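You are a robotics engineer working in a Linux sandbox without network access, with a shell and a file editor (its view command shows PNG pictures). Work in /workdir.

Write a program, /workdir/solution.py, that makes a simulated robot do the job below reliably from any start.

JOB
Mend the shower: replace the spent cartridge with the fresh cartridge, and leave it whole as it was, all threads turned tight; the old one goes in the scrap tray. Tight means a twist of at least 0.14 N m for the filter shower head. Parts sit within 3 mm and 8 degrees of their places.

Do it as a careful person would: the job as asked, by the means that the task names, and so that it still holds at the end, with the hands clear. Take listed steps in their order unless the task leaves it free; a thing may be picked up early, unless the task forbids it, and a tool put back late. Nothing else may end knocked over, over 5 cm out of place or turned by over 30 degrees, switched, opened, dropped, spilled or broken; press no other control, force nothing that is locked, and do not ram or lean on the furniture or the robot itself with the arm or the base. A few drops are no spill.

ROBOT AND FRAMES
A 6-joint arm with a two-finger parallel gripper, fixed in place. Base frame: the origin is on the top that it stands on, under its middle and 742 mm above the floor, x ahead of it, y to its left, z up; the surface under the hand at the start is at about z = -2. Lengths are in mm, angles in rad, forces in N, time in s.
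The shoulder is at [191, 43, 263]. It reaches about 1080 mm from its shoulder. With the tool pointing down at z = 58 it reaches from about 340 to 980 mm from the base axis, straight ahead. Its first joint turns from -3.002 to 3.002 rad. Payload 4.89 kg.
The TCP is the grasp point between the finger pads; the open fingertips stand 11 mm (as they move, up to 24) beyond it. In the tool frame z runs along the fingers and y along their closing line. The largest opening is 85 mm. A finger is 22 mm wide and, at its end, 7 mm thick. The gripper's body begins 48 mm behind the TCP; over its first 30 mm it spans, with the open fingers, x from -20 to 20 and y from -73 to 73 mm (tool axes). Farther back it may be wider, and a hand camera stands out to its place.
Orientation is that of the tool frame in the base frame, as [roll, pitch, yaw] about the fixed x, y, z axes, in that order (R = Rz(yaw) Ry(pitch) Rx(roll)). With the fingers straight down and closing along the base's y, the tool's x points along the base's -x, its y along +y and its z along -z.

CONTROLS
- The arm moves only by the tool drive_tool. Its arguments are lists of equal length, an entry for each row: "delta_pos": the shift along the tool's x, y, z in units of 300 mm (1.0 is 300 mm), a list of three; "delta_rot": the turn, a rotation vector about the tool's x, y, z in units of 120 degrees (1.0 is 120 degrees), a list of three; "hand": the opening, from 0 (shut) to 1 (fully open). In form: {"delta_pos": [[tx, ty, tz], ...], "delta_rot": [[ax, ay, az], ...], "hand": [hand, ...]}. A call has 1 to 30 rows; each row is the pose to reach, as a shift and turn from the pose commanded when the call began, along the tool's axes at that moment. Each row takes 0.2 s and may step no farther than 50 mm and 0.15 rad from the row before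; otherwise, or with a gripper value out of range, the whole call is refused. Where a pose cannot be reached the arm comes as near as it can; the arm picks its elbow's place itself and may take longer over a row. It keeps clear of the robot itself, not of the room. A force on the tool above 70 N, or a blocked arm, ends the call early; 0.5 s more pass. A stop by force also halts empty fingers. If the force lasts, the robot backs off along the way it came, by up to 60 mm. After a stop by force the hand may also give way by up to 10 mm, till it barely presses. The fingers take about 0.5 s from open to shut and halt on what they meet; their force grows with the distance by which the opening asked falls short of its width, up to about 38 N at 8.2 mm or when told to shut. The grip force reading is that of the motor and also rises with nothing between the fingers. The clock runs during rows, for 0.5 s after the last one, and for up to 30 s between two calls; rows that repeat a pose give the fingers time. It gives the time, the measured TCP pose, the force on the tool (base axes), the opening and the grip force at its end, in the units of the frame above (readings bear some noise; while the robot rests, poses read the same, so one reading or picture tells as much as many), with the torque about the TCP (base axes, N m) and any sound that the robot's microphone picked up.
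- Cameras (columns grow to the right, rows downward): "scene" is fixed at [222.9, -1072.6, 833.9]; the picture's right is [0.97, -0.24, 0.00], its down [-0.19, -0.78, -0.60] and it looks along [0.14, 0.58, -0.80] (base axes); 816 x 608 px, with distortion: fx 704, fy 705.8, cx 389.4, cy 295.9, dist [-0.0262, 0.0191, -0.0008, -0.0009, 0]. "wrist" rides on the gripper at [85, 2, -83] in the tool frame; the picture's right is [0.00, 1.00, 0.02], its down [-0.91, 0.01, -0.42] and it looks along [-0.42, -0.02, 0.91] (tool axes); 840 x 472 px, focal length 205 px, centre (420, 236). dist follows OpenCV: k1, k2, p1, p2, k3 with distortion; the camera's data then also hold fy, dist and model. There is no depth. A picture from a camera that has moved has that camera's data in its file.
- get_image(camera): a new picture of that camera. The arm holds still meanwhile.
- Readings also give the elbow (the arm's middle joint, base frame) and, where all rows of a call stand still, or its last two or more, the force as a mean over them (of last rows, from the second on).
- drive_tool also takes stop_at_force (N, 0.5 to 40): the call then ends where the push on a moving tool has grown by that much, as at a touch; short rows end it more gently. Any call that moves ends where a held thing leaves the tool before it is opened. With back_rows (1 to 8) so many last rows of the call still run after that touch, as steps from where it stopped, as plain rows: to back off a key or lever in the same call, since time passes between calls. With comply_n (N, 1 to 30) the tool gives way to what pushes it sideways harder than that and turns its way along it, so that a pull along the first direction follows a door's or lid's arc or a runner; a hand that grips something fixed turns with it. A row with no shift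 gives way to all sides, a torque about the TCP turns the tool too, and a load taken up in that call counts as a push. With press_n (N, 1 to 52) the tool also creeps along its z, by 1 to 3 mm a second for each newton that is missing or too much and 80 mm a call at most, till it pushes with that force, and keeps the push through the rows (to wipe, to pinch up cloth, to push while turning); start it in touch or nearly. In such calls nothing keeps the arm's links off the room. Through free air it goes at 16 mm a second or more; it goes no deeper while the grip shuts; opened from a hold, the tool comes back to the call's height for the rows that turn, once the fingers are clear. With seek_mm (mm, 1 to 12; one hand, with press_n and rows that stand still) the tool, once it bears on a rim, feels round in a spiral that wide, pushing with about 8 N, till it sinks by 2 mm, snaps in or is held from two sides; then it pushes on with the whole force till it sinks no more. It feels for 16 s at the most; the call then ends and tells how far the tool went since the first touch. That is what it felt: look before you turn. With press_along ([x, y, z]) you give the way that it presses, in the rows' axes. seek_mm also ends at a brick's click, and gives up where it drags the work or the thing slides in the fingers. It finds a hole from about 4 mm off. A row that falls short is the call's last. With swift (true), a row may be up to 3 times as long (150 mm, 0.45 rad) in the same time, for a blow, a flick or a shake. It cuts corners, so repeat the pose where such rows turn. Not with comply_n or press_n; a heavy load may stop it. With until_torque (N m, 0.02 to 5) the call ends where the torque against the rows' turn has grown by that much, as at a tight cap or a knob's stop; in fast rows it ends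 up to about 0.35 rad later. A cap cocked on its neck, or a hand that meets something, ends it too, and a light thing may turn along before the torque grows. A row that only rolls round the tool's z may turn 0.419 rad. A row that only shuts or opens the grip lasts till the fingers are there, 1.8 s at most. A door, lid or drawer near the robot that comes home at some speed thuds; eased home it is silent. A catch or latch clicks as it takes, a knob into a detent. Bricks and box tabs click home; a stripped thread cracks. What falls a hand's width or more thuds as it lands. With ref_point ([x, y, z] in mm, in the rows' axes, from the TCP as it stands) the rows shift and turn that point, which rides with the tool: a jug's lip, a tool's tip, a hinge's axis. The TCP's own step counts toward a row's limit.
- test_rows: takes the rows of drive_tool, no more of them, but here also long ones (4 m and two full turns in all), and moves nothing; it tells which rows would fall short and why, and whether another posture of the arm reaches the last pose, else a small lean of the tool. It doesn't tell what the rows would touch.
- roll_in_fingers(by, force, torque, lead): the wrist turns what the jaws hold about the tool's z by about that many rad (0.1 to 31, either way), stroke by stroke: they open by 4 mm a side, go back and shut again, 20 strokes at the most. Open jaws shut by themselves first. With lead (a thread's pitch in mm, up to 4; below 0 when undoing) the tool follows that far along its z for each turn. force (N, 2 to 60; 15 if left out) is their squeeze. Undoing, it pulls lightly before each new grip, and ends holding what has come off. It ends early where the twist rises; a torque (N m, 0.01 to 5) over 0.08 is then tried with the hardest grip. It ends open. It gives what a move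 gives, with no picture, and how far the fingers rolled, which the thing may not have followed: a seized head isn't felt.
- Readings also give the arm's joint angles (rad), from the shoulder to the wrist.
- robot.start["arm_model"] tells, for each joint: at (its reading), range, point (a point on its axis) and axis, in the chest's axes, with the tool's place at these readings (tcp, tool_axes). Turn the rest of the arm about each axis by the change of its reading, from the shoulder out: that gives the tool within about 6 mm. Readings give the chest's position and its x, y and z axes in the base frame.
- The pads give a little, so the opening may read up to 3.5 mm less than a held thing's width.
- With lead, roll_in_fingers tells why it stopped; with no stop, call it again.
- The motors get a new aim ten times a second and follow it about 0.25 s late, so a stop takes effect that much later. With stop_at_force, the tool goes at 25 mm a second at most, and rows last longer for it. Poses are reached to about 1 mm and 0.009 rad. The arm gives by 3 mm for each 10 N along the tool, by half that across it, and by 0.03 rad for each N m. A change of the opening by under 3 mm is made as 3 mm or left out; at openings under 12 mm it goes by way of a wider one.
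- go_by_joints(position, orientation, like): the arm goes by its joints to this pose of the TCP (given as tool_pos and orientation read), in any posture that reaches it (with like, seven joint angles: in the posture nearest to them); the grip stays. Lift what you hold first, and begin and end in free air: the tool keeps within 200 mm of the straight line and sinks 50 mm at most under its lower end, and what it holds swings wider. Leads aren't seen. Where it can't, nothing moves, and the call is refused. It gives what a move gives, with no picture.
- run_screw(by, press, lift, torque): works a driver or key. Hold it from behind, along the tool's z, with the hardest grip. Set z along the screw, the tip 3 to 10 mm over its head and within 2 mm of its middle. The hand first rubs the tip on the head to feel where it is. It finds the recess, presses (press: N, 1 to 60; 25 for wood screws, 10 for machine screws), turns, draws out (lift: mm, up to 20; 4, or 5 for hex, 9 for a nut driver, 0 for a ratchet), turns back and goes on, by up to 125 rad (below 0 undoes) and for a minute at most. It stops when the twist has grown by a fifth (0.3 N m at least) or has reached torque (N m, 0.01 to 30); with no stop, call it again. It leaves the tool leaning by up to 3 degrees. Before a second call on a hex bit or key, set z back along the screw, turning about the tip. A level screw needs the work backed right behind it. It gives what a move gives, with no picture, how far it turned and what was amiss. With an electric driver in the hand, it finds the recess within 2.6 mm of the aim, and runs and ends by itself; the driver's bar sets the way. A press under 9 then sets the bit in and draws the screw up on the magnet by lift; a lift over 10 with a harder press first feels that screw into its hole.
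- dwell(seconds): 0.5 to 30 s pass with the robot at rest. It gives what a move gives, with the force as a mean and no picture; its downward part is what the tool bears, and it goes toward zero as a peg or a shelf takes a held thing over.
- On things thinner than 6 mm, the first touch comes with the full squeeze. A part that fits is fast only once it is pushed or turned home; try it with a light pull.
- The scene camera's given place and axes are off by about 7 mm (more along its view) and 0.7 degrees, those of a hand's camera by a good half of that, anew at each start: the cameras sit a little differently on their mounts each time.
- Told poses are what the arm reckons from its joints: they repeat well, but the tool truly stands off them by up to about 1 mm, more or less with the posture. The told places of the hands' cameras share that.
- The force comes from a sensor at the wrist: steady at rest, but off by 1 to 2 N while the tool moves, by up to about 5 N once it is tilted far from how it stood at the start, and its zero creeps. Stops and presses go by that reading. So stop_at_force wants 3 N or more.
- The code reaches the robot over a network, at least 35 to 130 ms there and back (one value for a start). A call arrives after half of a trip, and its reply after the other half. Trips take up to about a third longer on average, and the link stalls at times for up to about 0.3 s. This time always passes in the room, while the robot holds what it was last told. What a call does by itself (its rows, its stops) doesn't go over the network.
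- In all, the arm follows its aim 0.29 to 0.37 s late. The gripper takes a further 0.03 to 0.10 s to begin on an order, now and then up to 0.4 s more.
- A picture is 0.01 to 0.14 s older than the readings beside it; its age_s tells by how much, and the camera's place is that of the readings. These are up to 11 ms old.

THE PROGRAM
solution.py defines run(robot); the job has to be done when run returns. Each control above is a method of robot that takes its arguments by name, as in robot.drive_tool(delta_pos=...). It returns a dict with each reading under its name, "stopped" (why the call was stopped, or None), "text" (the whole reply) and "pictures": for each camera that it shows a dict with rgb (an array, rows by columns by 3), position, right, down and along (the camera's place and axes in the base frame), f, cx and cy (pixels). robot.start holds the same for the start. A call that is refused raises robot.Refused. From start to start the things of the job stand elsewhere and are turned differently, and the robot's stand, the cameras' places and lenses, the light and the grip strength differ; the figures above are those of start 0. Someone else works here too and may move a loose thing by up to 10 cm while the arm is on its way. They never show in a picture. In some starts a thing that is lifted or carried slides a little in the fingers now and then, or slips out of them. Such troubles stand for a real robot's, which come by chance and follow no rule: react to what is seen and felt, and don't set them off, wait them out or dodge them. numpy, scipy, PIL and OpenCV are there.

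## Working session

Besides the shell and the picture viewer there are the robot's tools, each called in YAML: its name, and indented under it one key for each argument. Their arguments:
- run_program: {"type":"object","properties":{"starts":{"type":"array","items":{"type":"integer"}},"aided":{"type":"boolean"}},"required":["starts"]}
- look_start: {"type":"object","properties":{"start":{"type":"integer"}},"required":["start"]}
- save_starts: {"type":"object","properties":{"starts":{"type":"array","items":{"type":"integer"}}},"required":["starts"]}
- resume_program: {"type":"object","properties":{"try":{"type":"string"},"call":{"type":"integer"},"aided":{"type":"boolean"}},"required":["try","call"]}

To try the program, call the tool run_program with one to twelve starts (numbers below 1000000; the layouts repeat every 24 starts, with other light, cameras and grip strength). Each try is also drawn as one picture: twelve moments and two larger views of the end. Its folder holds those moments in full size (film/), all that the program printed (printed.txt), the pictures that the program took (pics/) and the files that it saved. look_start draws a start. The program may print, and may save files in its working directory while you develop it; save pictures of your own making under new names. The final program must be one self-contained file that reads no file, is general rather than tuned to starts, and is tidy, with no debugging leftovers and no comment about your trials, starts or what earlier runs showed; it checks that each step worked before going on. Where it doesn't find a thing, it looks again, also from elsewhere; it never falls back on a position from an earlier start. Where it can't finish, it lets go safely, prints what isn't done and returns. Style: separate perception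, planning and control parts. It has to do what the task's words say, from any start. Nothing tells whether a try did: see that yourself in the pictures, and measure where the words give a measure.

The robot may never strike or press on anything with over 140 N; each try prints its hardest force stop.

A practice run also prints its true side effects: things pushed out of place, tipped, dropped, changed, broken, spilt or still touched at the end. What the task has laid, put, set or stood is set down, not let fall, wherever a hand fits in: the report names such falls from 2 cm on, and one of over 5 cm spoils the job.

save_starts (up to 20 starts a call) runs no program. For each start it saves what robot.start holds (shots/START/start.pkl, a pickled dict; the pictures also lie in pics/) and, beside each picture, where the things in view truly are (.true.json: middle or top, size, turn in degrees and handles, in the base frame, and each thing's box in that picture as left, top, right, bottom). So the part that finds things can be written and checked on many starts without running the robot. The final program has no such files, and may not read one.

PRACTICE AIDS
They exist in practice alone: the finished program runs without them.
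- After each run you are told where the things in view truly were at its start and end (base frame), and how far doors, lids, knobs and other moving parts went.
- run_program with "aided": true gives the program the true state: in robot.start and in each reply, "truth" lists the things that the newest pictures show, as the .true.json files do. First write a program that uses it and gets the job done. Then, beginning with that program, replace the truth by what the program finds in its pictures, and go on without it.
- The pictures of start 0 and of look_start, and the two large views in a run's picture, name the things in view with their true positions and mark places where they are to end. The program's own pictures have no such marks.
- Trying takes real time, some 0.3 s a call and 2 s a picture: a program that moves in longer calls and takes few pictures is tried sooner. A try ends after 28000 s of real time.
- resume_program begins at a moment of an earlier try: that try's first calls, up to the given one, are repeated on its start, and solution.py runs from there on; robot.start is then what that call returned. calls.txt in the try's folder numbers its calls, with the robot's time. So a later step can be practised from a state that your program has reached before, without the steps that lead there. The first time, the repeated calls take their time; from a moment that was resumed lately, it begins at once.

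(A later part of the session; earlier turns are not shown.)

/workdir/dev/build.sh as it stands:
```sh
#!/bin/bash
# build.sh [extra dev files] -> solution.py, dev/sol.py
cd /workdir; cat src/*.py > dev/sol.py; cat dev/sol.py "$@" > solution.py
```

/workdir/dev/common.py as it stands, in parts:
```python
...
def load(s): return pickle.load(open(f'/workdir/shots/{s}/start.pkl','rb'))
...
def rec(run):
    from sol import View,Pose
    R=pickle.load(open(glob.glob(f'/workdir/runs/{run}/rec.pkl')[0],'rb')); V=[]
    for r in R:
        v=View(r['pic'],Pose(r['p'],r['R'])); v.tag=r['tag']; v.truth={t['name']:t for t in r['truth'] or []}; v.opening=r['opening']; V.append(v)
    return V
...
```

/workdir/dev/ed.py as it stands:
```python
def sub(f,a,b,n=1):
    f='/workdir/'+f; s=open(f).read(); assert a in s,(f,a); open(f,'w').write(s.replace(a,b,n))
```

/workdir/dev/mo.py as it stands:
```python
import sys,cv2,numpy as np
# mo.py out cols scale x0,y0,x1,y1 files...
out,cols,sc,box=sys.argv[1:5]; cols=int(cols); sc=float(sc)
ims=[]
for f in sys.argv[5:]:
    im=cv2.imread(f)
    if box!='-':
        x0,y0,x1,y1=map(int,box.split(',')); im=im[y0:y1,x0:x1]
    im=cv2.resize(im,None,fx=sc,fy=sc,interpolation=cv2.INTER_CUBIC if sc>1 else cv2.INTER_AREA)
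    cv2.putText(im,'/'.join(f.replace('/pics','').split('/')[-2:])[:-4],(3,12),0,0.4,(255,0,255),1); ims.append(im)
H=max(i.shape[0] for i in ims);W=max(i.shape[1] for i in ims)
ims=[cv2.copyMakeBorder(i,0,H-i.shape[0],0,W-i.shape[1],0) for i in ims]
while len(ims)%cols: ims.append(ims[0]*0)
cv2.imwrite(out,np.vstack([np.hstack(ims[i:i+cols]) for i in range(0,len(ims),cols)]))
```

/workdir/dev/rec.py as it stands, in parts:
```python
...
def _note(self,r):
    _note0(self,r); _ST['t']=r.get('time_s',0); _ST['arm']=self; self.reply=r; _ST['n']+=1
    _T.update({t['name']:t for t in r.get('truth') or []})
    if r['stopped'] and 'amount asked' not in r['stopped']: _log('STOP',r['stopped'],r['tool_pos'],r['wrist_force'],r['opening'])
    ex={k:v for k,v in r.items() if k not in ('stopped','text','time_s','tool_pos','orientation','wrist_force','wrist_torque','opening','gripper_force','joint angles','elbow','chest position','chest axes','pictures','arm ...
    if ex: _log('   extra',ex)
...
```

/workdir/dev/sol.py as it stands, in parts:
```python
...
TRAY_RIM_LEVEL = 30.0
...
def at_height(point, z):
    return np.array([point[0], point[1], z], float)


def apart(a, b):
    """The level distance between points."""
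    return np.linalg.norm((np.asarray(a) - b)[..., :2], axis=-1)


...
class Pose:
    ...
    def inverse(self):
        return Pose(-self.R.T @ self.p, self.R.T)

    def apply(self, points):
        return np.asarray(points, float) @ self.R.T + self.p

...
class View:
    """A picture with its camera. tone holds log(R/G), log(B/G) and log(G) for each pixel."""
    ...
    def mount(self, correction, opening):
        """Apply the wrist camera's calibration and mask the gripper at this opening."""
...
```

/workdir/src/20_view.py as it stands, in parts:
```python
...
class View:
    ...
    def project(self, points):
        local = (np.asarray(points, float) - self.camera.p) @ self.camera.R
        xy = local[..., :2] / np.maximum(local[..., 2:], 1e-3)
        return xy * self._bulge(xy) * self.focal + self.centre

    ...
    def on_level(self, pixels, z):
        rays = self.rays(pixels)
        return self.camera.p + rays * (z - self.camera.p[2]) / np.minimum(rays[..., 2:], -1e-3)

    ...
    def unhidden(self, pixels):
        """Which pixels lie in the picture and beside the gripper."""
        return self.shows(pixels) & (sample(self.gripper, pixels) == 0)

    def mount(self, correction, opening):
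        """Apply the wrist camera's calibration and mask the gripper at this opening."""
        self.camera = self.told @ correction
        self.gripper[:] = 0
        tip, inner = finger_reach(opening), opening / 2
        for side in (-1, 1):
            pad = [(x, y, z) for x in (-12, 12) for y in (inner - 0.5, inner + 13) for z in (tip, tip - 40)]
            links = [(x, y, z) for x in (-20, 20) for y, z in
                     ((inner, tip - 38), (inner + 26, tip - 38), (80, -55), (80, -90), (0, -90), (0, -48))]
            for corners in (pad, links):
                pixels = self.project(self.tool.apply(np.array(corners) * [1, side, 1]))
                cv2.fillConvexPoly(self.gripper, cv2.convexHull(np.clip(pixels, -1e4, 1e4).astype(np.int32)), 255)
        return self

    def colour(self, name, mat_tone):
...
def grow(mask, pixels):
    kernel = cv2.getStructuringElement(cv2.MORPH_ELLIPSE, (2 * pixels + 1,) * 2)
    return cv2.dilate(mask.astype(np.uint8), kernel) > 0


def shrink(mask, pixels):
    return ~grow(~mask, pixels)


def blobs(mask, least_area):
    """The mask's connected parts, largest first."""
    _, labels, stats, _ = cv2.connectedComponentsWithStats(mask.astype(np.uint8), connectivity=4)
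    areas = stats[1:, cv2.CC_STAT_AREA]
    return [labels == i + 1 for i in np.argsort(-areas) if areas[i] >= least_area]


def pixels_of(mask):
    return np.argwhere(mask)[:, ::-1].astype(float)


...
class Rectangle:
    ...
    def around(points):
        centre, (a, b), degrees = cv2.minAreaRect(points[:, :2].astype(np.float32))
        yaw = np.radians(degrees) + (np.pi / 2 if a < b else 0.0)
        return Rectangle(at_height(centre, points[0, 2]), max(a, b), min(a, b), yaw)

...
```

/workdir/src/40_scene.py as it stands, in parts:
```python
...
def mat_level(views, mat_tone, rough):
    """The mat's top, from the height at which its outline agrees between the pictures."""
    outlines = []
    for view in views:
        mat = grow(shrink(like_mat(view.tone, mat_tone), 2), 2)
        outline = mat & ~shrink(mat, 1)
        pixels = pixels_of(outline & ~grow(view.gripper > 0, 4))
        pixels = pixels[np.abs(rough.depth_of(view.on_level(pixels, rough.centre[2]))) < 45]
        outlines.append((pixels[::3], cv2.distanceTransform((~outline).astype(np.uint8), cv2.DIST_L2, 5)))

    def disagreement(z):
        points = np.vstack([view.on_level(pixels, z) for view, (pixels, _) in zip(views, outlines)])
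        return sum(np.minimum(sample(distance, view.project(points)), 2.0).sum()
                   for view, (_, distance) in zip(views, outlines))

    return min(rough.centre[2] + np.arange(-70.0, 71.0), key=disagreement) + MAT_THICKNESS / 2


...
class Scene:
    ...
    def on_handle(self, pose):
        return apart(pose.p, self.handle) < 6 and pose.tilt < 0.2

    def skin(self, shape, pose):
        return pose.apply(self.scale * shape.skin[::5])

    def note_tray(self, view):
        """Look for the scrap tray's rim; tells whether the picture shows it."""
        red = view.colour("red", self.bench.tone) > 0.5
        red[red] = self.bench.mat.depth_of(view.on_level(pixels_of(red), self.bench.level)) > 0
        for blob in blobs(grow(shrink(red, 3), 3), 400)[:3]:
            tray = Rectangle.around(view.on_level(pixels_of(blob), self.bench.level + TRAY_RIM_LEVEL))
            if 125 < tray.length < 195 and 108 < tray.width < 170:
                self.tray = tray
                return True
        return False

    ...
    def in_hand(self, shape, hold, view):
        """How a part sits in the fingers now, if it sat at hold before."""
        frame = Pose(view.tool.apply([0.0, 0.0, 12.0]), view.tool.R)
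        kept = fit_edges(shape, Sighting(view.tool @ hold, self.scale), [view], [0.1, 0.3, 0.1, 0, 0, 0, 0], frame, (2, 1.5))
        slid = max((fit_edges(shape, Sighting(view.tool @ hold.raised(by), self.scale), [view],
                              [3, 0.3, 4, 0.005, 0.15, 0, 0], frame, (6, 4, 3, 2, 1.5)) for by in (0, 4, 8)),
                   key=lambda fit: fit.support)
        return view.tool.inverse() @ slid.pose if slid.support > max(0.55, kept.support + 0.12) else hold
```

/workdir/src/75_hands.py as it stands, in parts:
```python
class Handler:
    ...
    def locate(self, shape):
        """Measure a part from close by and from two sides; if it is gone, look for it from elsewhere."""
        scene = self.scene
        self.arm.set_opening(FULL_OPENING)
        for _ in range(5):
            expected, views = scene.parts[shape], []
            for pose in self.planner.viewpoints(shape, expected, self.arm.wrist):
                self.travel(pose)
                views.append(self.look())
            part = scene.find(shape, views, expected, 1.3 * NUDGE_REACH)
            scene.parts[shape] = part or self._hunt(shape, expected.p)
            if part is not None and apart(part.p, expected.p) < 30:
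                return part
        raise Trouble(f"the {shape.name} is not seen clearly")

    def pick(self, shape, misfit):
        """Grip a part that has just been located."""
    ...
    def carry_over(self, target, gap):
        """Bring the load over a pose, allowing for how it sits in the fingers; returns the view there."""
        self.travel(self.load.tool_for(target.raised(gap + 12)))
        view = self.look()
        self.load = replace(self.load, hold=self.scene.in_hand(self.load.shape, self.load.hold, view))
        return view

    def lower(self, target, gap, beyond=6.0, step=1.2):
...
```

View /workdir/runs/014_start0/film.png

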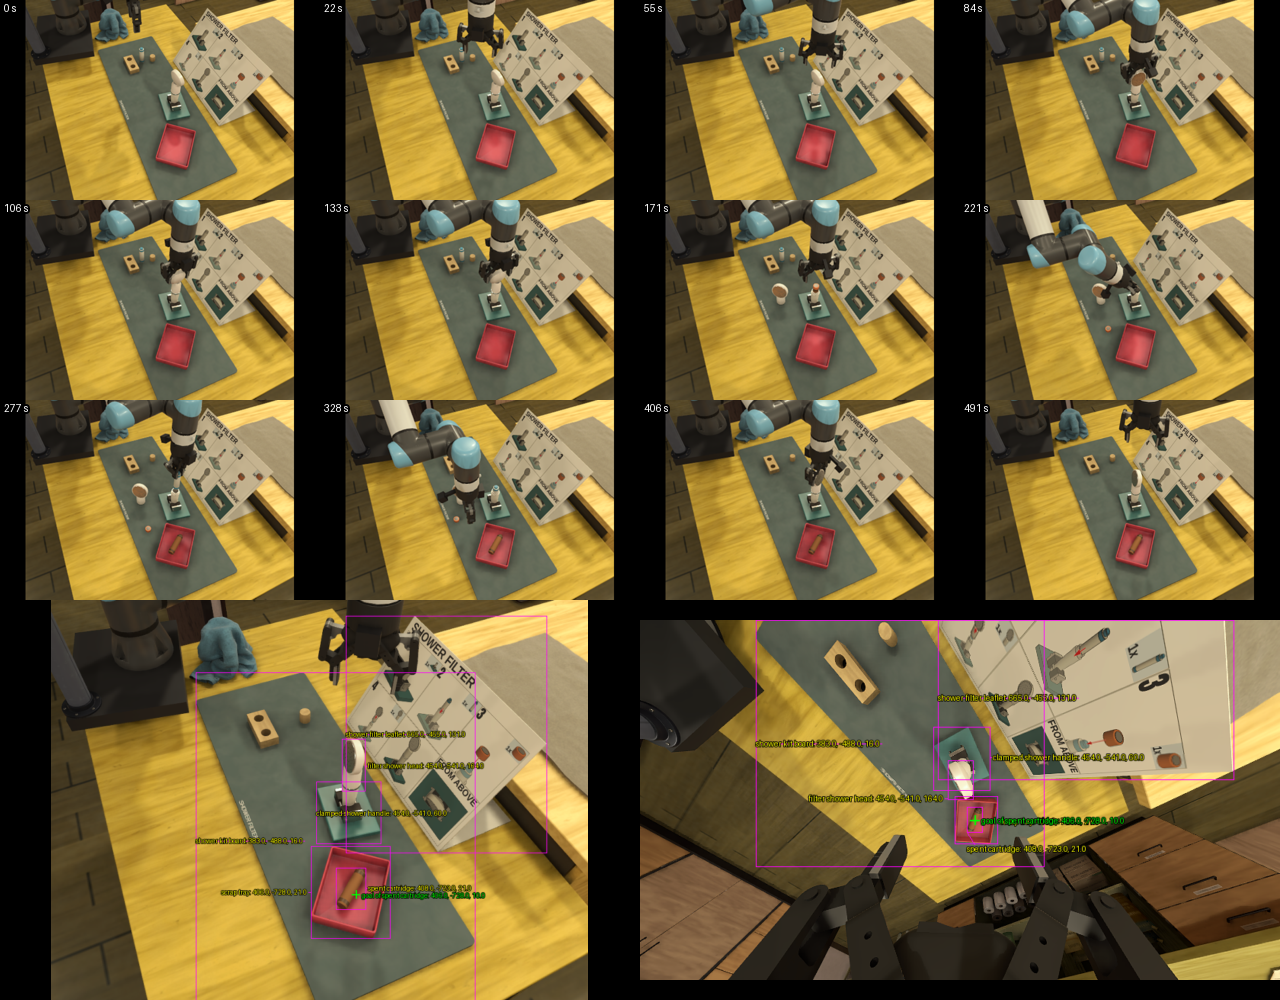

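```bash
cd /workdir && grep -n get_image runs/014_start0/calls.txt | awk '{printf "%s ", $1}' | cut -c1-600; echo; ls runs/014_start0/pics | grep png | tr '\n' ' '; cat >> dev/common.py <<'E'
def rec2(run):
    """views of a run recorded with the light rec.py, keyed by call number"""
    from sol import View,Pose
    d=glob.glob(f'/workdir/runs/{run}')[-1]; R=pickle.load(open(d+'/rec.pkl','rb')); st=pickle.load(open(d+'/state.pkl','rb'))
    files=sorted(glob.glob(d+'/pics/*.png'))[2:]; V={}
    for r,f in zip(R,files):
        pic=dict(r['pic']); pic['rgb']=cv2.imread(f)[...,::-1].copy()
        v=View(pic,Pose(r['p'],r['R'])); v.tag=r['tag']; v.truth={t['name']:t for t in r['truth'] or []}; v.opening=r['opening']; v.file=f; v.cam=r['cam']
        if st and r['cam']=='wrist': v.mount(Pose(*st['corr']),r['opening'])
        V[r['n']]=v
    return V
E
python dev/mo.py dev/a.png 2 1 - runs/014_start0/pics/{070,115,140,181}_wrist.png
```

```text
1:1 3:3 5:5 7:7 10:10 12:12 14:14 16:16 18:18 20:20 22:22 24:24 27:27 29:29 70:70 76:76 78:78 80:80 82:82 86:86 91:91 98:98 100:100 102:102 104:104 108:108 115:115 124:124 126:126 129:129 131:131 135:135 140:140 149:149 151:151 153:153 155:155 159:159 165:165 167:167 169:169 171:171 175:175 180:180 188:188 190:190 192:192 194:194 197:197 202:202 256:256 258:258 

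000_scene.png 000_wrist.png 001_scene.png 003_wrist.png 006_wrist.png 008_wrist.png 012_wrist.png 015_wrist.png 017_wrist.png 019_wrist.png 022_wrist.png 024_wrist.png 027_wrist.png 029_wrist.png 033_wrist.png 036_wrist.png 089_wrist.png 096_wrist.png 099_wrist.png 101_wrist.png 103_wrist.png 108_wrist.png 114_wrist.png 122_wrist.png 124_wrist.png 126_wrist.png 129_wrist.png 133_wrist.png 141_wrist.png 152_wrist.png 154_wrist.png 157_wrist.png 160_wrist.png 164_wrist.png 170_wrist.png 180_wrist.png 182_wrist.png 184_wrist.png 186_wrist.png 191_wrist.png 197_wrist.png 200_wrist.png 202_wrist.png 204_wrist.png 208_wrist.png 214_wrist.png 223_wrist.png 225_wrist.png 227_wrist.png 229_wrist.png 232_wrist.png 238_wrist.png 296_wrist.png 298_wrist.png [ WARN:0@0.007] global loadsave.cpp:275 findDecoder imread_('runs/014_start0/pics/070_wrist.png'): can't open/read file: check file path/integrity
Traceback (most recent call last):
  File "/workdir/dev/mo.py", line 9, in <module>
    im=cv2.resize(im,None,fx=sc,fy=sc,interpolation=cv2.INTER_CUBIC if sc>1 else cv2.INTER_AREA)
cv2.error: OpenCV(4.12.0) /io/opencv/modules/imgproc/src/resize.cpp:4208: error: (-215:Assertion failed) !ssize.empty() in function 'resize'
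```

```bash
cd /workdir && python dev/mo.py dev/a.png 2 0.8 - runs/014_start0/pics/{089,141,170,238}_wrist.png
```

```text
(no output)
```

View /workdir/dev/a.png

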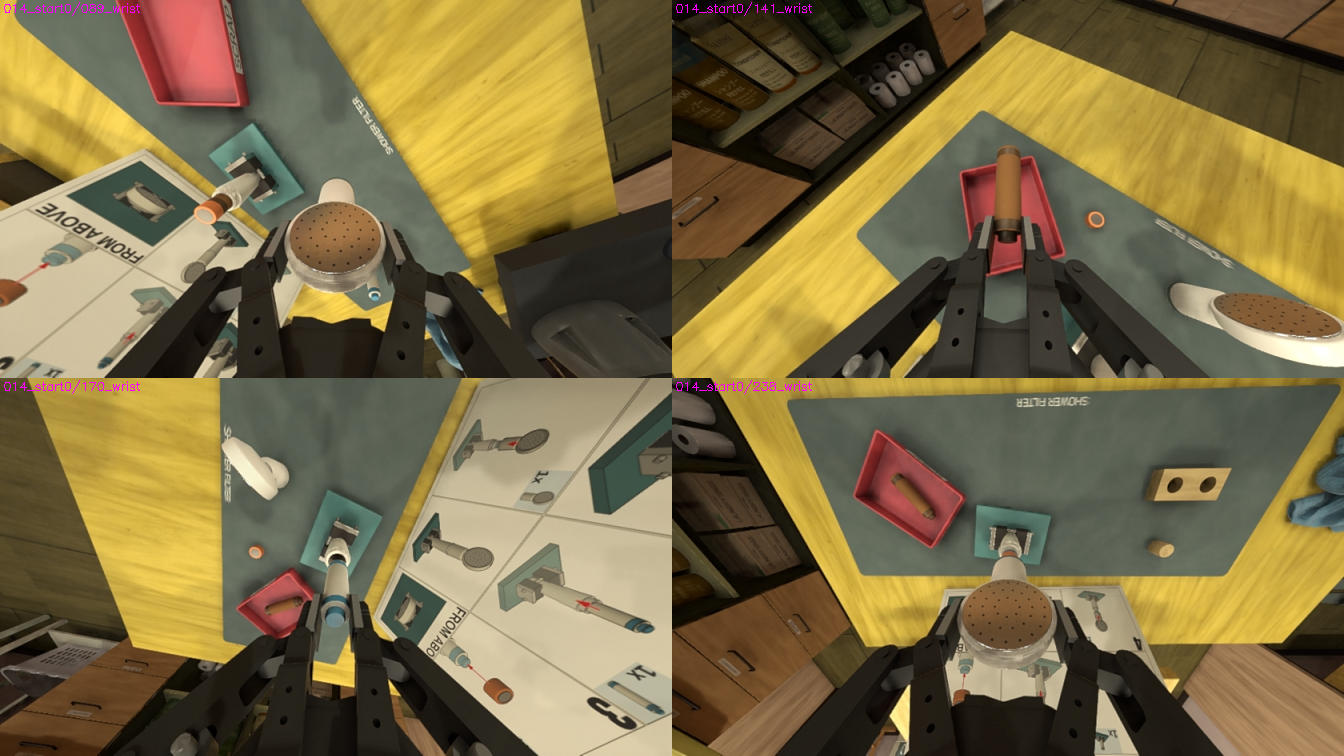

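```bash
cd /workdir && PYTHONPATH=dev python - <<'E'
from ed import sub
sub('src/20_view.py','''                pixels = self.project(self.tool.apply(np.array(corners) * [1, side, 1]))
                cv2.fillConvexPoly(self.gripper, cv2.convexHull(np.clip(pixels, -1e4, 1e4).astype(np.int32)), 255)
        return self
''','''                self.hide(self.tool.apply(np.array(corners) * [1, side, 1]))
        return self

    def hide(self, points):
        """Mask what the points span."""
        hull = cv2.convexHull(np.clip(self.project(points), -1e4, 1e4).astype(np.int32))
        cv2.fillConvexPoly(self.hidden, hull, 255)
        self._colours.clear()
''')
for f in ('src/20_view.py','src/40_scene.py'):
    s=open(f).read().replace('.gripper','.hidden'); open(f,'w').write(s)
sub('src/20_view.py','lie in the picture and beside the gripper','lie in the picture and are not masked')
sub('src/40_scene.py','''        for blob in blobs(grow(shrink(red, 3), 3), 400)[:3]:
            tray = Rectangle.around(view.on_level(pixels_of(blob), self.bench.level + TRAY_RIM_LEVEL))
''','''        patches = blobs(grow(shrink(red, 3), 3), 300)[:3]
        for patch in patches + [a | b for a, b in combinations(patches, 2)]:
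            tray = Rectangle.around(view.on_level(pixels_of(patch), self.bench.level + TRAY_RIM_LEVEL))
''')
sub('src/40_scene.py','[0.1, 0.3, 0.1, 0, 0, 0, 0], frame, (2, 1.5))','[0.3, 0.3, 0.3, 0.005, 0.005, 0, 0], frame, (2, 1.5))')
sub('src/40_scene.py','''        return view.tool.inverse() @ slid.pose if slid.support > max(0.55, kept.support + 0.12) else hold
''','''        best = slid if slid.support > kept.support + 0.08 else kept
        now = view.tool.inverse() @ best.pose
        moved = np.linalg.norm(self.skin(shape, now) - self.skin(shape, hold), axis=1).max()
        return now if best.support > 0.55 and moved > 2.0 else hold
''')
sub('src/75_hands.py','''            if part is not None and apart(part.p, expected.p) < 30:
                return part
''','''            if part is not None and apart(part.p, expected.p) < 30:
                if scene.on_handle(part):
                    scene.handle = at_height(part.p, scene.bench.level)
                return part
''')
sub('src/75_hands.py','''self.load.hold, view))
        return view''','''self.load.hold, view))
        view.hide(self.scene.skin(self.load.shape, view.tool @ self.load.hold))
        return view''')
sub('dev/rec.py',"'amount asked' not in r['stopped']","'asked' not in r['stopped']")
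E
dev/build.sh dev/rec.py && python -c "import solution"
```

```text
(no output)
```

run_program:
  starts: [1,2,3,4,5,6,7,8,9,10,11,13]
  aided: true

```text
start 1: the program ran to its end; ended at 369 s after 170 calls; force stops 0; side effects: none; picture: runs/015_start1/film.png
truly, at the start (base frame, mm): clamped shower handle middle [286.0, -462.0, 55.0], turned -72.0 degrees; fresh cartridge middle [312.0, -246.0, 44.0], turned -10.0 degrees; filter shower head middle [286.0, -462.0, 164.0], turned 120.0 degrees; scrap tray top [207.0, -790.0, 3.0], turned 134.0 degrees; shower kit board middle [270.0, -545.0, 10.0], turned -93.0 degrees; shower filter leaflet middle [549.0, -573.0, 124.0], turned -93.0 degrees
truly, at the end (base frame, mm): clamped shower handle middle [286.0, -462.0, 55.0], turned -72.0 degrees; fresh cartridge middle [312.0, -246.0, 44.0], turned -10.0 degrees; sieve cap middle [304.0, -704.0, 5.0], turned -72.0 degrees; filter shower head middle [223.0, -592.0, 59.0], turned 136.0 degrees; spent cartridge middle [176.0, -477.0, 44.0], turned 168.0 degrees; scrap tray top [207.0, -790.0, 3.0], turned 134.0 degrees; shower kit board middle [270.0, -545.0, 10.0], turned -93.0 degrees
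2 before err [ 0.3 -1.7  1.2] tilt 82/82
[115 239s]   tray False [ 208.2 -787.1   30.5] [207.0, -790.0, 14.0]
[117 246s]   lower spent cartridge None [ 0.7  0.6 -7.6] [0.9, 2.9, 1.6] err [ 0.7 -0.6 -2.7] tilt 83/87
Trying again: the spent cartridge found nothing to stand on.
[121 254s]   SLID spent cartridge [ 4.   0.2 -2.5] err [ 0.6 -1.4 -1. ] tilt 86/86 before err [ 0.3 -0.8 -2.5] tilt 82/86
[121 254s]   tray False [ 208.2 -787.1   30.5] [207.0, -790.0, 14.0]
[125 263s]   lower spent cartridge None [-0.1  0.4 -7.6] [0.4, 2.5, 2.1] err [ 1.1 -0.6 -3.7] tilt 83/86
Trying again: the spent cartridge found nothing to stand on.
[129 271s]   SLID spent cartridge [ 2.8  0.1 -3.4] err [ 0.6 -0.5 -0.8] tilt 84/86 before err [ 1.  -0.8 -3.4] tilt 82/86
[129 271s]   tray True [ 217.2 -800.4   30.5] [207.0, -790.0, 14.0]
[131 276s]   tray True [ 208.8 -788.4   30.5] [207.0, -790.0, 14.0]
[133 281s]   tray True [ 216.9 -799.7   30.5] [207.0, -790.0, 14.0]
[135 287s]   tray True [ 208.9 -788.5   30.5] [207.0, -790.0, 14.0]
Trying again: the scrap tray is not seen clearly.
[138 293s]   tray True [ 216.6 -800.    30.5] [207.0, -790.0, 14.0]
[140 298s]   tray True [ 208.9 -788.6   30.5] [207.0, -790.0, 14.0]
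[142 303s]   tray True [ 216.7 -800.    30.5] [207.0, -790.0, 14.0]
[144 308s]   tray True [ 209.  -788.4   30.5] [207.0, -790.0, 14.0]
Trying again: the scrap tray is not seen clearly.
[147 314s]   tray True [ 216.8 -799.8   30.5] [207.0, -790.0, 14.0]
[149 319s]   SLID spent cartridge [-0.2  0.6  1.2] err [-4.5 -0.5 -1.5] tilt 1/1 before err [-2.8  0.1 -0.7] tilt 0/1
[149 319s]   tray True [ 208.8 -788.6   30.5] [207.0, -790.0, 14.0]
[151 324s]   SLID spent cartridge [ 0.2 -0.6 -1. ] err [-0.2 -1.1 -0.6] tilt 81/82 before err [-0.4 -1.7 -2.2] tilt 82/82
[151 324s]   tray True [ 216.2 -799.2   30.5] [207.0, -790.0, 14.0]
[153 330s]   tray True [ 208.8 -788.4   30.5] [207.0, -790.0, 14.0]
Trying again: the scrap tray is not seen clearly.
[156 336s]   tray True [ 216.7 -799.9   30.5] [207.0, -790.0, 14.0]
[158 341s]   tray True [ 209.2 -788.4   30.5] [207.0, -790.0, 14.0]
[160 346s]   tray True [ 216.2 -799.8   30.5] [207.0, -790.0, 14.0]
[162 351s]   tray True [ 209.1 -788.4   30.5] [207.0, -790.0, 14.0]
Stopped because the scrap tray is not seen clearly. Not done: scrap spent cartridge, insert fresh cartridge, refit cap, screw head on.
[168 363s]   lower spent cartridge -1.9 [-0.2 -0.6 -1.9] [0.1, -0.2, -0.9] err [-0.7 -2.  -0.2] tilt 0/1
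[171 369s] real 473 cpu 34

start 2: the program ran to its end; ended at 435 s after 233 calls; force stops 0; side effects: none; picture: runs/015_start2/film.png
truly, at the start (base frame, mm): clamped shower handle middle [935.0, 80.0, -47.0], turned 75.0 degrees; fresh cartridge middle [940.0, -183.0, -58.0], turned 49.0 degrees; filter shower head middle [935.0, 80.0, 62.0], turned -64.0 degrees; scrap tray top [932.0, 320.0, -99.0], turned 139.0 degrees
truly, at the end (base frame, mm): clamped shower handle middle [935.0, 80.0, -47.0], turned 75.0 degrees; filter shower head middle [935.0, 80.0, 60.0], turned 58.0 degrees; spent cartridge middle [903.0, 307.0, -54.0], turned -60.0 degrees; scrap tray top [932.0, 321.0, -99.0], turned 139.0 degrees; shower kit board middle [928.0, 64.0, -92.0], turned 99.0 degrees; shower filter leaflet middle [653.0, 26.0, 22.0], turned 98.0 degrees; scrap tray middle [932.0, 321.0, -87.0], turned 139.0 degrees
 0.1, 0.1] err [0.3 0.5 0.3] tilt 0/0
[89 179s]   find sieve cap 2 [ 879.   -46.  -102.8] moved [0.1 0.6 0.5] tilt 0 sup 1.15 err [0.  1.  0.8] tilt 0/0
[89 179s] DONE put_cap_aside
[93 186s]   find spent cartridge 2 [934.8  80.4 -54.8] moved [ 0.  -0.   0.5] tilt 0 sup 1.31 err [-0.2  0.4 -1. ] tilt 0/0
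[99 197s]  picked spent cartridge op 23.1/23.1 32.5 lean 37 [48.9  0.  81.3] err [-0.5  0.4 -1. ] tilt 0/0
[103 207s]   SLID spent cartridge [-2.  -0.4  3. ] err [ 2.6 -1.8 -2.5] tilt 0/1 before err [ 0.5  0.7 -1.4] tilt 0/1
[103 207s]   tray True [934.1 318.7 -73.3] [932.0, 320.0, -87.0]
[107 215s]   lower spent cartridge -1.7 [ 1.  -0.  -1.7] [-0.5, 0.9, 0.4] err [ 2.2 -2.2 -2.1] tilt 0/0
[114 227s]   find spent cartridge 2 [902.2 307.2 -99.4] moved [-2.   2.3 -0.1] tilt 0 sup 1.30 err [ 0.2  0.2 -0.5] tilt 0/0
[114 227s] DONE scrap_spent_cartridge
[118 236s]   find fresh cartridge 2 [ 939.5 -182.5 -103. ] moved [-0.1 -0.2  0.2] tilt 0 sup 1.27 err [-0.5  0.5 -0.1] tilt 0/0
[124 245s]  picked fresh cartridge op 23.1/23.1 33.2 lean -0 [-0.3  0.  92.8] err [ 0.5  0.6 -0.1] tilt 0/0
[129 255s]   lower fresh cartridge None [-0.1  0.3 -9.3] [-0.3, 0.5, -0.3] err [-0.3  0.5 -0.3] tilt 0/0
[138 273s]   find fresh cartridge 2 [934.9  81.1 -54.7] moved [0.  0.7 0.6] tilt 0 sup 1.24 err [-0.1  0.1 -0.8] tilt 0/0
[138 273s] DONE insert_fresh_cartridge
[142 281s]   find sieve cap 2 [ 879.3  -46.5 -103. ] moved [ 0.3 -0.5 -0.2] tilt 0 sup 1.39 err [0.3 0.5 0.6] tilt 0/0
[149 291s]  picked sieve cap op 24.4/24.2 18.2 lean -0 [-0.5  0.  26.3] err [0.4 0.5 0.6] tilt 0/0
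[156 304s]   lower sieve cap 0.6 [0.8 0.2 0.6] [0.0, -0.4, 0.2] err [-0.3  0.3  0.6] tilt 0/0
[163 315s]   find sieve cap 2 [935.5  81.4  28.8] moved [0.6 0.3 0.5] tilt 0 sup 1.25 err [0.5 0.4 0.4] tilt 0/0
[163 315s] DONE refit_cap
[167 322s]   find shower head 2 [ 863.6  209.6 -103. ] moved [0.2 0.2 0.4] tilt 0 sup 1.27 err [0.6 0.6 0. ] tilt 0/0 dyaw -0.5
[172 331s]  picked shower head op 69.6/69.6 33.0 lean 0 [-0.1  0.  90.8] err [0.5 0.5 0. ] tilt 0/0 dyaw -0.5
[181 350s]   lower shower head 1.0 [0.1 0.7 1. ] [-1.0, -0.1, 0.1] err [-0.2 -0.   0.1] tilt 0/0 dyaw -0.4
[232 432s]   find shower head 2 [935.4  81.   -0.7] moved [-0.6  0.  -0.2] tilt 0 sup 1.27 err [ 0.1  0.8 -0.6] tilt 0/0 dyaw -0.1
[232 432s] DONE screw_head_on 2.8:0.03 3.1:0.03 3.1:0.03 3.2:0.04 3.1:0.03 2.7:-0.17! 0.19 0.2 0.2 0.22 0.22 0.23 0.25 0.23 0.25 0.25 0.24 0.26 0.25 0.25 0.76
The shower is mended.
[234 435s] real 498 cpu 28

start 3: the program ran to its end; ended at 346 s after 162 calls; force stops 0; side effects: none; picture: runs/015_start3/film.png
truly, at the start (base frame, mm): clamped shower handle middle [203.0, -469.0, 56.0], turned -92.0 degrees; fresh cartridge middle [341.0, -284.0, 45.0], turned -90.0 degrees; filter shower head middle [203.0, -469.0, 164.0], turned 177.0 degrees; scrap tray top [233.0, -746.0, 5.0], turned -19.0 degrees
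truly, at the end (base frame, mm): clamped shower handle middle [204.0, -469.0, 56.0], turned -92.0 degrees; fresh cartridge middle [341.0, -284.0, 45.0], turned -90.0 degrees; sieve cap middle [334.0, -434.0, 7.0], turned -166.0 degrees; filter shower head middle [301.0, -576.0, 60.0], turned 157.0 degrees; spent cartridge middle [190.0, -597.0, 45.0], turned 64.0 degrees; scrap tray top [233.0, -746.0, 5.0], turned -19.0 degrees; scrap tray middle [233.0, -746.0, 16.0], turned -19.0 degrees; shower kit board middle [285.0, -514.0, 12.0], turned -90.0 degrees
1, 0.9, 1.7] err [ 0.7 -0.1 -3.5] tilt 83/88
Trying again: the spent cartridge found nothing to stand on.
[112 230s]   SLID spent cartridge [ 4.   0.1 -3.2] err [ 0.8 -0.2 -1.2] tilt 86/88 before err [ 0.6 -0.1 -3.1] tilt 82/88
[112 230s]   tray False [ 236.2 -738.2   32.4] [233.0, -746.0, 16.0]
[116 239s]   lower spent cartridge None [ 0.6 -0.  -8.8] [1.6, 1.1, 1.6] err [ 0.8 -0.1 -3.4] tilt 83/88
Trying again: the spent cartridge found nothing to stand on.
[120 245s]   SLID spent cartridge [ 3.7  0.4 -3.4] err [ 0.8 -0.1 -1.1] tilt 86/88 before err [ 0.7  0.3 -3.5] tilt 82/88
[120 245s]   tray True [ 251.  -752.    32.4] [233.0, -746.0, 16.0]
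[122 250s]   tray True [ 237.6 -746.4   32.4] [233.0, -746.0, 16.0]
[124 255s]   tray True [ 250.1 -751.8   32.4] [233.0, -746.0, 16.0]
[126 260s]   tray True [ 237.2 -746.7   32.4] [233.0, -746.0, 16.0]
Trying again: the scrap tray is not seen clearly.
[129 266s]   tray True [ 246.6 -750.9   32.4] [233.0, -746.0, 16.0]
[131 272s]   tray True [ 236.8 -746.5   32.4] [233.0, -746.0, 16.0]
[133 276s]   SLID spent cartridge [-4.4 -0.5  5.1] err [ 1.6 -0.1 -2. ] tilt 78/79 before err [ 1.4 -0.4  1.7] tilt 82/79
[133 276s]   tray True [ 246.3 -750.4   32.4] [233.0, -746.0, 16.0]
[135 281s]   tray True [ 236.4 -745.1   32.4] [233.0, -746.0, 16.0]
Trying again: the scrap tray is not seen clearly.
[138 287s]   tray True [ 250.4 -751.7   32.4] [233.0, -746.0, 16.0]
[140 292s]   tray True [ 237.1 -746.9   32.4] [233.0, -746.0, 16.0]
[142 297s]   tray True [ 250.  -751.5   32.4] [233.0, -746.0, 16.0]
[144 302s]   tray True [ 236.3 -744.6   32.4] [233.0, -746.0, 16.0]
Trying again: the scrap tray is not seen clearly.
[147 308s]   SLID spent cartridge [-4.  -0.   3.1] err [ 1.2  0.5 -2.4] tilt 78/79 before err [ 1.6  0.3 -0.2] tilt 82/79
[147 308s]   tray True [ 251.8 -752.1   32.4] [233.0, -746.0, 16.0]
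[149 313s]   tray True [ 236.5 -746.1   32.4] [233.0, -746.0, 16.0]
[151 318s]   tray False [ 236.5 -746.1   32.4] [233.0, -746.0, 16.0]
[153 324s]   lower spent cartridge None [-0.5 -0.2 -9.2] [1.5, 1.3, 1.7] err [ 1.  -0.2 -4.6] tilt 82/87
Stopped because the spent cartridge found nothing to stand on. Not done: scrap spent cartridge, insert fresh cartridge, refit cap, screw head on.
[157 334s]   SLID spent cartridge [ 2.9 -0.5 -2.3] err [-0.4  2.7 -1.4] tilt 3/5 before err [-1.4  3.7 -1.5] tilt 0/5
[160 341s]   lower spent cartridge -2.7 [-0.2  0.2 -2.7] [0.3, -0.7, 1.5] err [-0.9  2.7 -1. ] tilt 0/1
[163 346s] real 438 cpu 36

start 4: the program ran to its end; ended at 438 s after 231 calls; force stops 0; side effects: none; picture: runs/015_start4/film.png
truly, at the start (base frame, mm): clamped shower handle middle [266.0, -483.0, 60.0], turned -79.0 degrees; fresh cartridge middle [282.0, -321.0, 49.0], turned 8.0 degrees; filter shower head middle [266.0, -483.0, 164.0], turned 37.0 degrees; scrap tray top [211.0, -773.0, 9.0], turned -84.0 degrees; shower kit board middle [247.0, -560.0, 16.0], turned -90.0 degrees
truly, at the end (base frame, mm): clamped shower handle middle [266.0, -483.0, 60.0], turned -80.0 degrees; filter shower head middle [266.0, -483.0, 163.0], turned -69.0 degrees; spent cartridge middle [211.0, -772.0, 53.0], turned -79.0 degrees; scrap tray top [211.0, -773.0, 9.0], turned -84.0 degrees; shower kit board middle [247.0, -560.0, 16.0], turned -90.0 degrees; shower filter leaflet middle [547.0, -588.0, 130.0], turned -94.0 degrees
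.3] tilt 0/0
[86 177s]   lower sieve cap -0.6 [-0.3  0.5 -0.6] [0.5, 0.3, 0.5] err [ 0.6  0.9 -1.1] tilt 0/0
[93 188s]   find sieve cap 2 [ 152.4 -543.4    5.3] moved [-0.4  0.1  0.1] tilt 0 sup 1.14 err [0.4 0.6 0.7] tilt 0/0
[93 188s] DONE put_cap_aside
[97 195s]   find spent cartridge 2 [ 266.2 -482.8   52. ] moved [-0.1 -0.1  0.3] tilt 0 sup 1.37 err [ 0.2  0.2 -0.5] tilt 0/0
[103 205s]  picked spent cartridge op 22.8/22.4 26.2 lean 37 [47.6  0.  78.8] err [ 0.2  0.1 -0.5] tilt 0/1
[106 213s]   tray True [ 207.7 -774.2   35.1] [211.0, -773.0, 20.0]
[109 219s]   lower spent cartridge -0.8 [ 0.  -0.3 -0.8] [1.7, 0.1, -1.6] err [ 0.6 -0.1 -1.2] tilt 0/1
[116 232s]   find spent cartridge 2 [ 210.9 -771.4    8.7] moved [-0.7  0.4 -0.4] tilt 0 sup 1.32 err [-0.1  0.6 -0.8] tilt 0/0
[116 232s] DONE scrap_spent_cartridge
[120 240s]   find fresh cartridge 2 [ 282.1 -321.     4.8] moved [-0.2  0.4 -1.1] tilt 0 sup 1.32 err [ 0.1 -0.  -0.7] tilt 0/0
[127 251s]  picked fresh cartridge op 22.8/22.4 26.8 lean -0 [-0.3  0.  89.9] err [ 0.7 -0.2 -0.7] tilt 0/1
[133 264s]   lower fresh cartridge None [ -0.3   0.3 -10.1] [-0.4, 0.2, -0.9] err [-0.1  0.6 -0.5] tilt 0/1
[142 281s]   find fresh cartridge 2 [ 266.7 -483.    52.3] moved [ 0.5 -0.2  0.7] tilt 0 sup 1.22 err [-0.3 -0.  -0.2] tilt 0/0
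[142 281s] DONE insert_fresh_cartridge
[146 288s]   find sieve cap 2 [ 152.4 -543.4    5.1] moved [-0.   0.  -0.1] tilt 0 sup 1.09 err [0.4 0.6 0.5] tilt 0/0
[152 298s]  picked sieve cap op 23.2/23.5 16.5 lean 0 [ 0.1  0.  26.1] err [-0.   0.7  0.5] tilt 0/0
[157 307s]   lower sieve cap 0.1 [-0.7 -0.3  0.1] [0.7, 0.3, 0.4] err [0.  0.7 0.2] tilt 0/0
[164 318s]   find sieve cap 2 [ 266.6 -483.4  132.6] moved [-0.1 -0.4 -0.1] tilt 0 sup 1.32 err [0.6 0.6 0. ] tilt 0/0
[164 318s] DONE refit_cap
[168 325s]   find shower head 2 [ 265.1 -623.9    5.2] moved [-0.2 -0.   0.1] tilt 0 sup 1.25 err [ 0.1  0.1 -0.6] tilt 0/0 dyaw -0.4
[173 333s]  picked shower head op 67.6/67.5 27.0 lean 0 [ 0.5  0.  87.7] err [-0.1  0.2 -0.6] tilt 1/0 dyaw -0.4
[179 346s]   lower shower head 1.0 [ 0.2 -1.   1. ] [0.6, 0.0, 0.4] err [-0.  -0.3 -0.6] tilt 0/1 dyaw -0.4
[230 435s]   find shower head 2 [ 266.4 -483.   105. ] moved [ 2.   0.5 -0.2] tilt 0 sup 1.29 err [0.7 0.  0.2] tilt 0/0 dyaw 0.2
[230 435s] DONE screw_head_on 4.6:0.04 3.1:0.03 3.2:0.02 3.1:0.03 3.2:0.03 0.9:0.04 1.7:-0.16! 0.17 0.18 0.19 0.2 0.2 0.23 0.23 0.24 0.25 0.25 0.25 0.25 0.25 0.24 0.46
The shower is mended.
[232 438s] real 500 cpu 26

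start 5: the program ran to its end; ended at 325 s after 152 calls; force stops 0; side effects: sh spent is still touched; picture: runs/015_start5/film.png
truly, at the start (base frame, mm): clamped shower handle middle [278.0, -503.0, 56.0], turned -85.0 degrees; fresh cartridge middle [371.0, -235.0, 45.0], turned 177.0 degrees; filter shower head middle [278.0, -503.0, 162.0], turned 44.0 degrees; scrap tray top [350.0, -728.0, 5.0], turned 8.0 degrees; shower kit board middle [345.0, -480.0, 12.0], turned -84.0 degrees; shower filter leaflet middle [631.0, -379.0, 126.0], turned -79.0 degrees; scrap tray middle [350.0, -728.0, 15.0], turned 8.0 degrees
truly, at the end (base frame, mm): clamped shower handle middle [278.0, -503.0, 56.0], turned -85.0 degrees; fresh cartridge middle [371.0, -235.0, 45.0], turned 177.0 degrees; sieve cap middle [393.0, -576.0, 8.0], turned -101.0 degrees; filter shower head middle [359.0, -384.0, 60.0], turned -15.0 degrees; spent cartridge middle [253.0, -424.0, 177.0], turned -76.0 degrees; scrap tray top [350.0, -728.0, 5.0], turned 8.0 degrees; shower kit board middle [345.0, -480.0, 12.0], turned -84.0 degrees; scrap tray middle [350.0, -728.0, 15.0], turned 8.0 degrees; shower filter leaflet middle [631.0, -379.0, 126.0], turned -79.0 degrees
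-0.   0.4] tilt 0/0
[107 222s]   SLID spent cartridge [-1.3  0.4  1.7] err [-0.5 -0.1 -1.8] tilt 81/82 before err [-0.2 -0.4 -0.4] tilt 82/82
[107 222s]   tray False [ 350.1 -725.2   33.1] [350.0, -728.0, 15.0]
[109 228s]   lower spent cartridge None [ 0.1 -0.1 -9.8] [-1.5, 1.6, -0.3] err [-0.4 -0.4 -4.3] tilt 82/87
Trying again: the spent cartridge found nothing to stand on.
[113 235s]   SLID spent cartridge [ 3.7  0.3 -3.7] err [-0.4  0.1 -0.9] tilt 85/87 before err [-0.7 -0.1 -3.8] tilt 82/87
[113 235s]   tray False [ 350.1 -725.2   33.1] [350.0, -728.0, 15.0]
[115 241s]   lower spent cartridge None [ 0.7 -0.5 -9.1] [-1.6, 0.8, 0.3] err [ 0.2 -0.6 -2.6] tilt 82/88
Trying again: the spent cartridge found nothing to stand on.
[119 248s]   SLID spent cartridge [ 3.8  0.5 -3.8] err [ 0.9  0.4 -0.3] tilt 86/88 before err [ 0.9  0.1 -2.9] tilt 82/88
[119 248s]   tray False [ 350.1 -725.2   33.1] [350.0, -728.0, 15.0]
[123 257s]   lower spent cartridge None [-0.2  1.  -9.4] [-1.1, 1.3, -0.2] err [ 0.4  0.8 -3. ] tilt 82/89
Trying again: the spent cartridge found nothing to stand on.
[127 264s]   SLID spent cartridge [ 3.4 -0.1 -4.1] err [0.7 0.3 0.2] tilt 85/89 before err [ 0.5  0.4 -2.9] tilt 82/89
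[127 264s]   tray True [ 337.6 -729.4   33.1] [350.0, -728.0, 15.0]
[129 269s]   tray True [ 344.2 -725.5   33.1] [350.0, -728.0, 15.0]
[131 274s]   tray True [ 336.9 -729.8   33.1] [350.0, -728.0, 15.0]
[133 279s]   tray True [ 344.4 -725.6   33.1] [350.0, -728.0, 15.0]
Trying again: the scrap tray is not seen clearly.
[136 285s]   tray True [ 336.8 -729.7   33.1] [350.0, -728.0, 15.0]
[138 290s]   tray True [ 344.2 -725.5   33.1] [350.0, -728.0, 15.0]
[140 295s]   tray True [ 337.9 -729.4   33.1] [350.0, -728.0, 15.0]
[142 300s]   tray True [ 344.4 -725.5   33.1] [350.0, -728.0, 15.0]
Trying again: the scrap tray is not seen clearly.
[145 306s]   tray True [ 337.  -729.7   33.1] [350.0, -728.0, 15.0]
[147 311s]   tray True [ 344.4 -725.5   33.1] [350.0, -728.0, 15.0]
[149 315s]   tray True [ 336.5 -729.6   33.1] [350.0, -728.0, 15.0]
[151 320s]   tray True [ 344.4 -725.5   33.1] [350.0, -728.0, 15.0]
Stopped because the scrap tray is not seen clearly. Not done: scrap spent cartridge, insert fresh cartridge, refit cap, screw head on.
[153 325s]    extra {'out of reach, approached as far as the arm can': "row 10 (row 10: the arm would meet the robot's body; short by 20.0 mm and 0.035 rad)"}
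The hand could not withdraw: a move fell short.
[153 325s] real 419 cpu 33

start 6: the program ran to its end; ended at 439 s after 215 calls; force stops 0; side effects: none; picture: runs/015_start6/film.png
truly, at the start (base frame, mm): clamped shower handle middle [432.0, -98.0, 60.0], turned -44.0 degrees; fresh cartridge middle [394.0, 74.0, 48.0], turned 173.0 degrees; filter shower head middle [432.0, -98.0, 168.0], turned 101.0 degrees; scrap tray top [632.0, -347.0, 7.0], turned 113.0 degrees
truly, at the end (base frame, mm): clamped shower handle middle [432.0, -98.0, 60.0], turned -44.0 degrees; filter shower head middle [432.0, -98.0, 167.0], turned -56.0 degrees; spent cartridge middle [631.0, -349.0, 52.0], turned -43.0 degrees; scrap tray top [632.0, -348.0, 7.0], turned 113.0 degrees; shower kit board middle [518.0, -142.0, 14.0], turned -51.0 degrees; shower filter leaflet middle [726.0, 54.0, 128.0], turned -49.0 degrees
] err [ 0.  -1.  -0.8] tilt 0/0
[87 188s]   find sieve cap 2 [549.7 -47.8   2.7] moved [-0.5 -0.1 -2. ] tilt 0 sup 1.17 err [-0.3 -0.8 -0.7] tilt 0/0
[87 188s] DONE put_cap_aside
[91 196s]   find spent cartridge 2 [431.5 -98.7  51.4] moved [ 0.1  0.2 -1.4] tilt 0 sup 1.36 err [-0.5 -0.7 -0.6] tilt 0/0
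[97 206s]  picked spent cartridge op 23.1/23.2 30.0 lean 37 [50.6 -0.  82.7] err [-0.2 -0.7 -1.6] tilt 0/0
[100 214s]   SLID spent cartridge [-1.7  0.4  1.9] err [-0.8  1.3 -1.2] tilt 0/0 before err [ 0.  -0.6 -0.8] tilt 0/0
[100 214s]   tray True [ 629.1 -344.7   34.6] [632.0, -347.0, 17.0]
[102 220s]   lower spent cartridge -2.9 [-0.  -0.1 -2.9] [1.6, 1.2, 2.0] err [-0.6  1.5 -1.2] tilt 0/1
[109 233s]   find spent cartridge 2 [ 630.3 -349.8    6.3] moved [ 0.  -2.4 -2.4] tilt 0 sup 1.35 err [-0.7 -0.8 -0.7] tilt 0/0
[109 233s] DONE scrap_spent_cartridge
[114 244s]   find fresh cartridge 2 [393.3  73.    2.4] moved [-1.1  0.6 -1.7] tilt 0 sup 1.32 err [-0.7 -1.  -0.6] tilt 0/0
[121 255s]  picked fresh cartridge op 23.1/23.2 30.0 lean 0 [ 0.3  0.  92.6] err [-0.1 -1.2 -0.6] tilt 0/0
[128 271s]   lower fresh cartridge None [-0.1 -0.6 -9.4] [-0.3, 0.5, -0.3] err [-0.6 -0.3 -0.8] tilt 0/0
[137 289s]   find fresh cartridge 2 [431.5 -99.6  51.8] moved [ 0.  -0.8 -1. ] tilt 0 sup 1.25 err [-0.5 -0.6 -0.1] tilt 0/0
[137 289s] DONE insert_fresh_cartridge
[141 297s]   find sieve cap 2 [549.7 -47.5   2.3] moved [-0.1  0.3 -0.4] tilt 0 sup 1.12 err [-0.3 -0.5 -1.1] tilt 0/0
[147 307s]  picked sieve cap op 24.4/24.3 17.8 lean -0 [-0.4  0.  26. ] err [-0.4 -0.7 -1.1] tilt 0/0
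[154 320s]   lower sieve cap -2.1 [ 0.4  0.3 -2.1] [0.0, 0.8, 1.1] err [-0.1 -0.3 -0.7] tilt 0/0
[161 332s]   find sieve cap 2 [431.8 -99.3 135.2] moved [ 0.3  0.3 -1.6] tilt 0 sup 1.31 err [-0.2 -0.3 -0.2] tilt 0/0
[161 332s] DONE refit_cap
[165 339s]   find shower head 2 [ 550.9 -175.7    2.6] moved [ 0.1  0.2 -0.3] tilt 0 sup 1.22 err [-0.1 -0.7 -1.1] tilt 0/0 dyaw -0.1
[170 348s]  picked shower head op 70.0/69.9 29.3 lean -0 [-0.   0.  91.2] err [-0.4 -0.7 -1.1] tilt 0/0 dyaw -0.1
[176 362s]   lower shower head -1.0 [ 0.2 -0.4 -1. ] [0.3, 0.4, 1.4] err [-1.  -0.6 -1.2] tilt 0/0 dyaw -0.1
[214 436s]   find shower head 2 [431.9 -99.  106.2] moved [ 1.3  0.2 -0.4] tilt 0 sup 1.23 err [-0.1 -0.9 -0.5] tilt 0/0 dyaw -0.4
[214 436s] DONE screw_head_on 4.5:0.03 3.1:0.03 3.1:0.01 3.2:0.02 3.1:-0.22! 0.18 0.2 0.2 0.2 0.23 0.24 0.24 0.24 0.25 0.24 0.23 0.58
The shower is mended.
[216 439s] real 489 cpu 28

start 7: the program ran to its end; ended at 394 s after 184 calls; force stops 0; side effects: none; picture: runs/015_start7/film.png
truly, at the start (base frame, mm): clamped shower handle middle [405.0, -462.0, 57.0], turned -37.0 degrees; fresh cartridge middle [311.0, -289.0, 46.0], turned 30.0 degrees; filter shower head middle [405.0, -462.0, 166.0], turned -37.0 degrees; scrap tray top [393.0, -696.0, 4.0], turned -34.0 degrees; blue pyjama top middle [269.0, 106.0, 26.0], its own corners (two of the hem, then the upper outer ends) [[318.0, 17.0, -4.0], [304.0, 108.0, -6.0], [326.0, 187.0, -4.0], [181.0, 55.0, -6.0]], the middle of its top edge [211.0, 192.0, 3.0], 23% lying open; shower filter leaflet middle [679.0, -416.0, 125.0], turned -80.0 degrees
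truly, at the end (base frame, mm): clamped shower handle middle [404.0, -462.0, 57.0], turned -37.0 degrees; fresh cartridge middle [311.0, -289.0, 46.0], turned 30.0 degrees; sieve cap middle [482.0, -588.0, 7.0], turned -37.0 degrees; filter shower head middle [305.0, -572.0, 61.0], turned 150.0 degrees; spent cartridge middle [277.0, -411.0, 46.0], turned 142.0 degrees; scrap tray top [393.0, -696.0, 4.0], turned -34.0 degrees; shower kit board middle [386.0, -440.0, 11.0], turned -78.0 degrees
/0
[118 236s]  picked spent cartridge op 23.7/23.4 27.8 lean 37 [49.8  0.  83.1] err [ 0.7  0.5 -1.6] tilt 0/1
[122 249s]   SLID spent cartridge [-1.7  0.3  2.2] err [ 1.8 -0.6 -2.7] tilt 81/82 before err [ 1.5 -0.2 -0.5] tilt 82/82
[122 249s]   tray True [ 405.  -704.3   31.3] [393.0, -696.0, 15.0]
[124 254s]   tray True [ 396.  -696.4   31.3] [393.0, -696.0, 15.0]
[126 259s]   tray True [ 406.6 -705.1   31.3] [393.0, -696.0, 15.0]
[128 264s]   tray True [ 396.2 -696.4   31.3] [393.0, -696.0, 15.0]
Trying again: the scrap tray is not seen clearly.
[132 272s]   tray True [ 406.3 -705.1   31.3] [393.0, -696.0, 15.0]
[134 277s]   tray True [ 396.5 -696.3   31.3] [393.0, -696.0, 15.0]
[136 282s]   tray True [ 406.4 -705.    31.3] [393.0, -696.0, 15.0]
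[138 287s]   tray True [ 396.4 -696.6   31.3] [393.0, -696.0, 15.0]
Trying again: the scrap tray is not seen clearly.
[142 296s]   tray True [ 406.6 -705.2   31.3] [393.0, -696.0, 15.0]
[144 301s]   tray True [ 396.6 -696.5   31.3] [393.0, -696.0, 15.0]
[146 306s]   tray True [ 406.3 -705.3   31.3] [393.0, -696.0, 15.0]
[148 311s]   tray True [ 396.2 -696.7   31.3] [393.0, -696.0, 15.0]
Trying again: the scrap tray is not seen clearly.
[152 319s]   tray True [ 406.3 -705.    31.3] [393.0, -696.0, 15.0]
[154 324s]   tray True [ 396.5 -696.6   31.3] [393.0, -696.0, 15.0]
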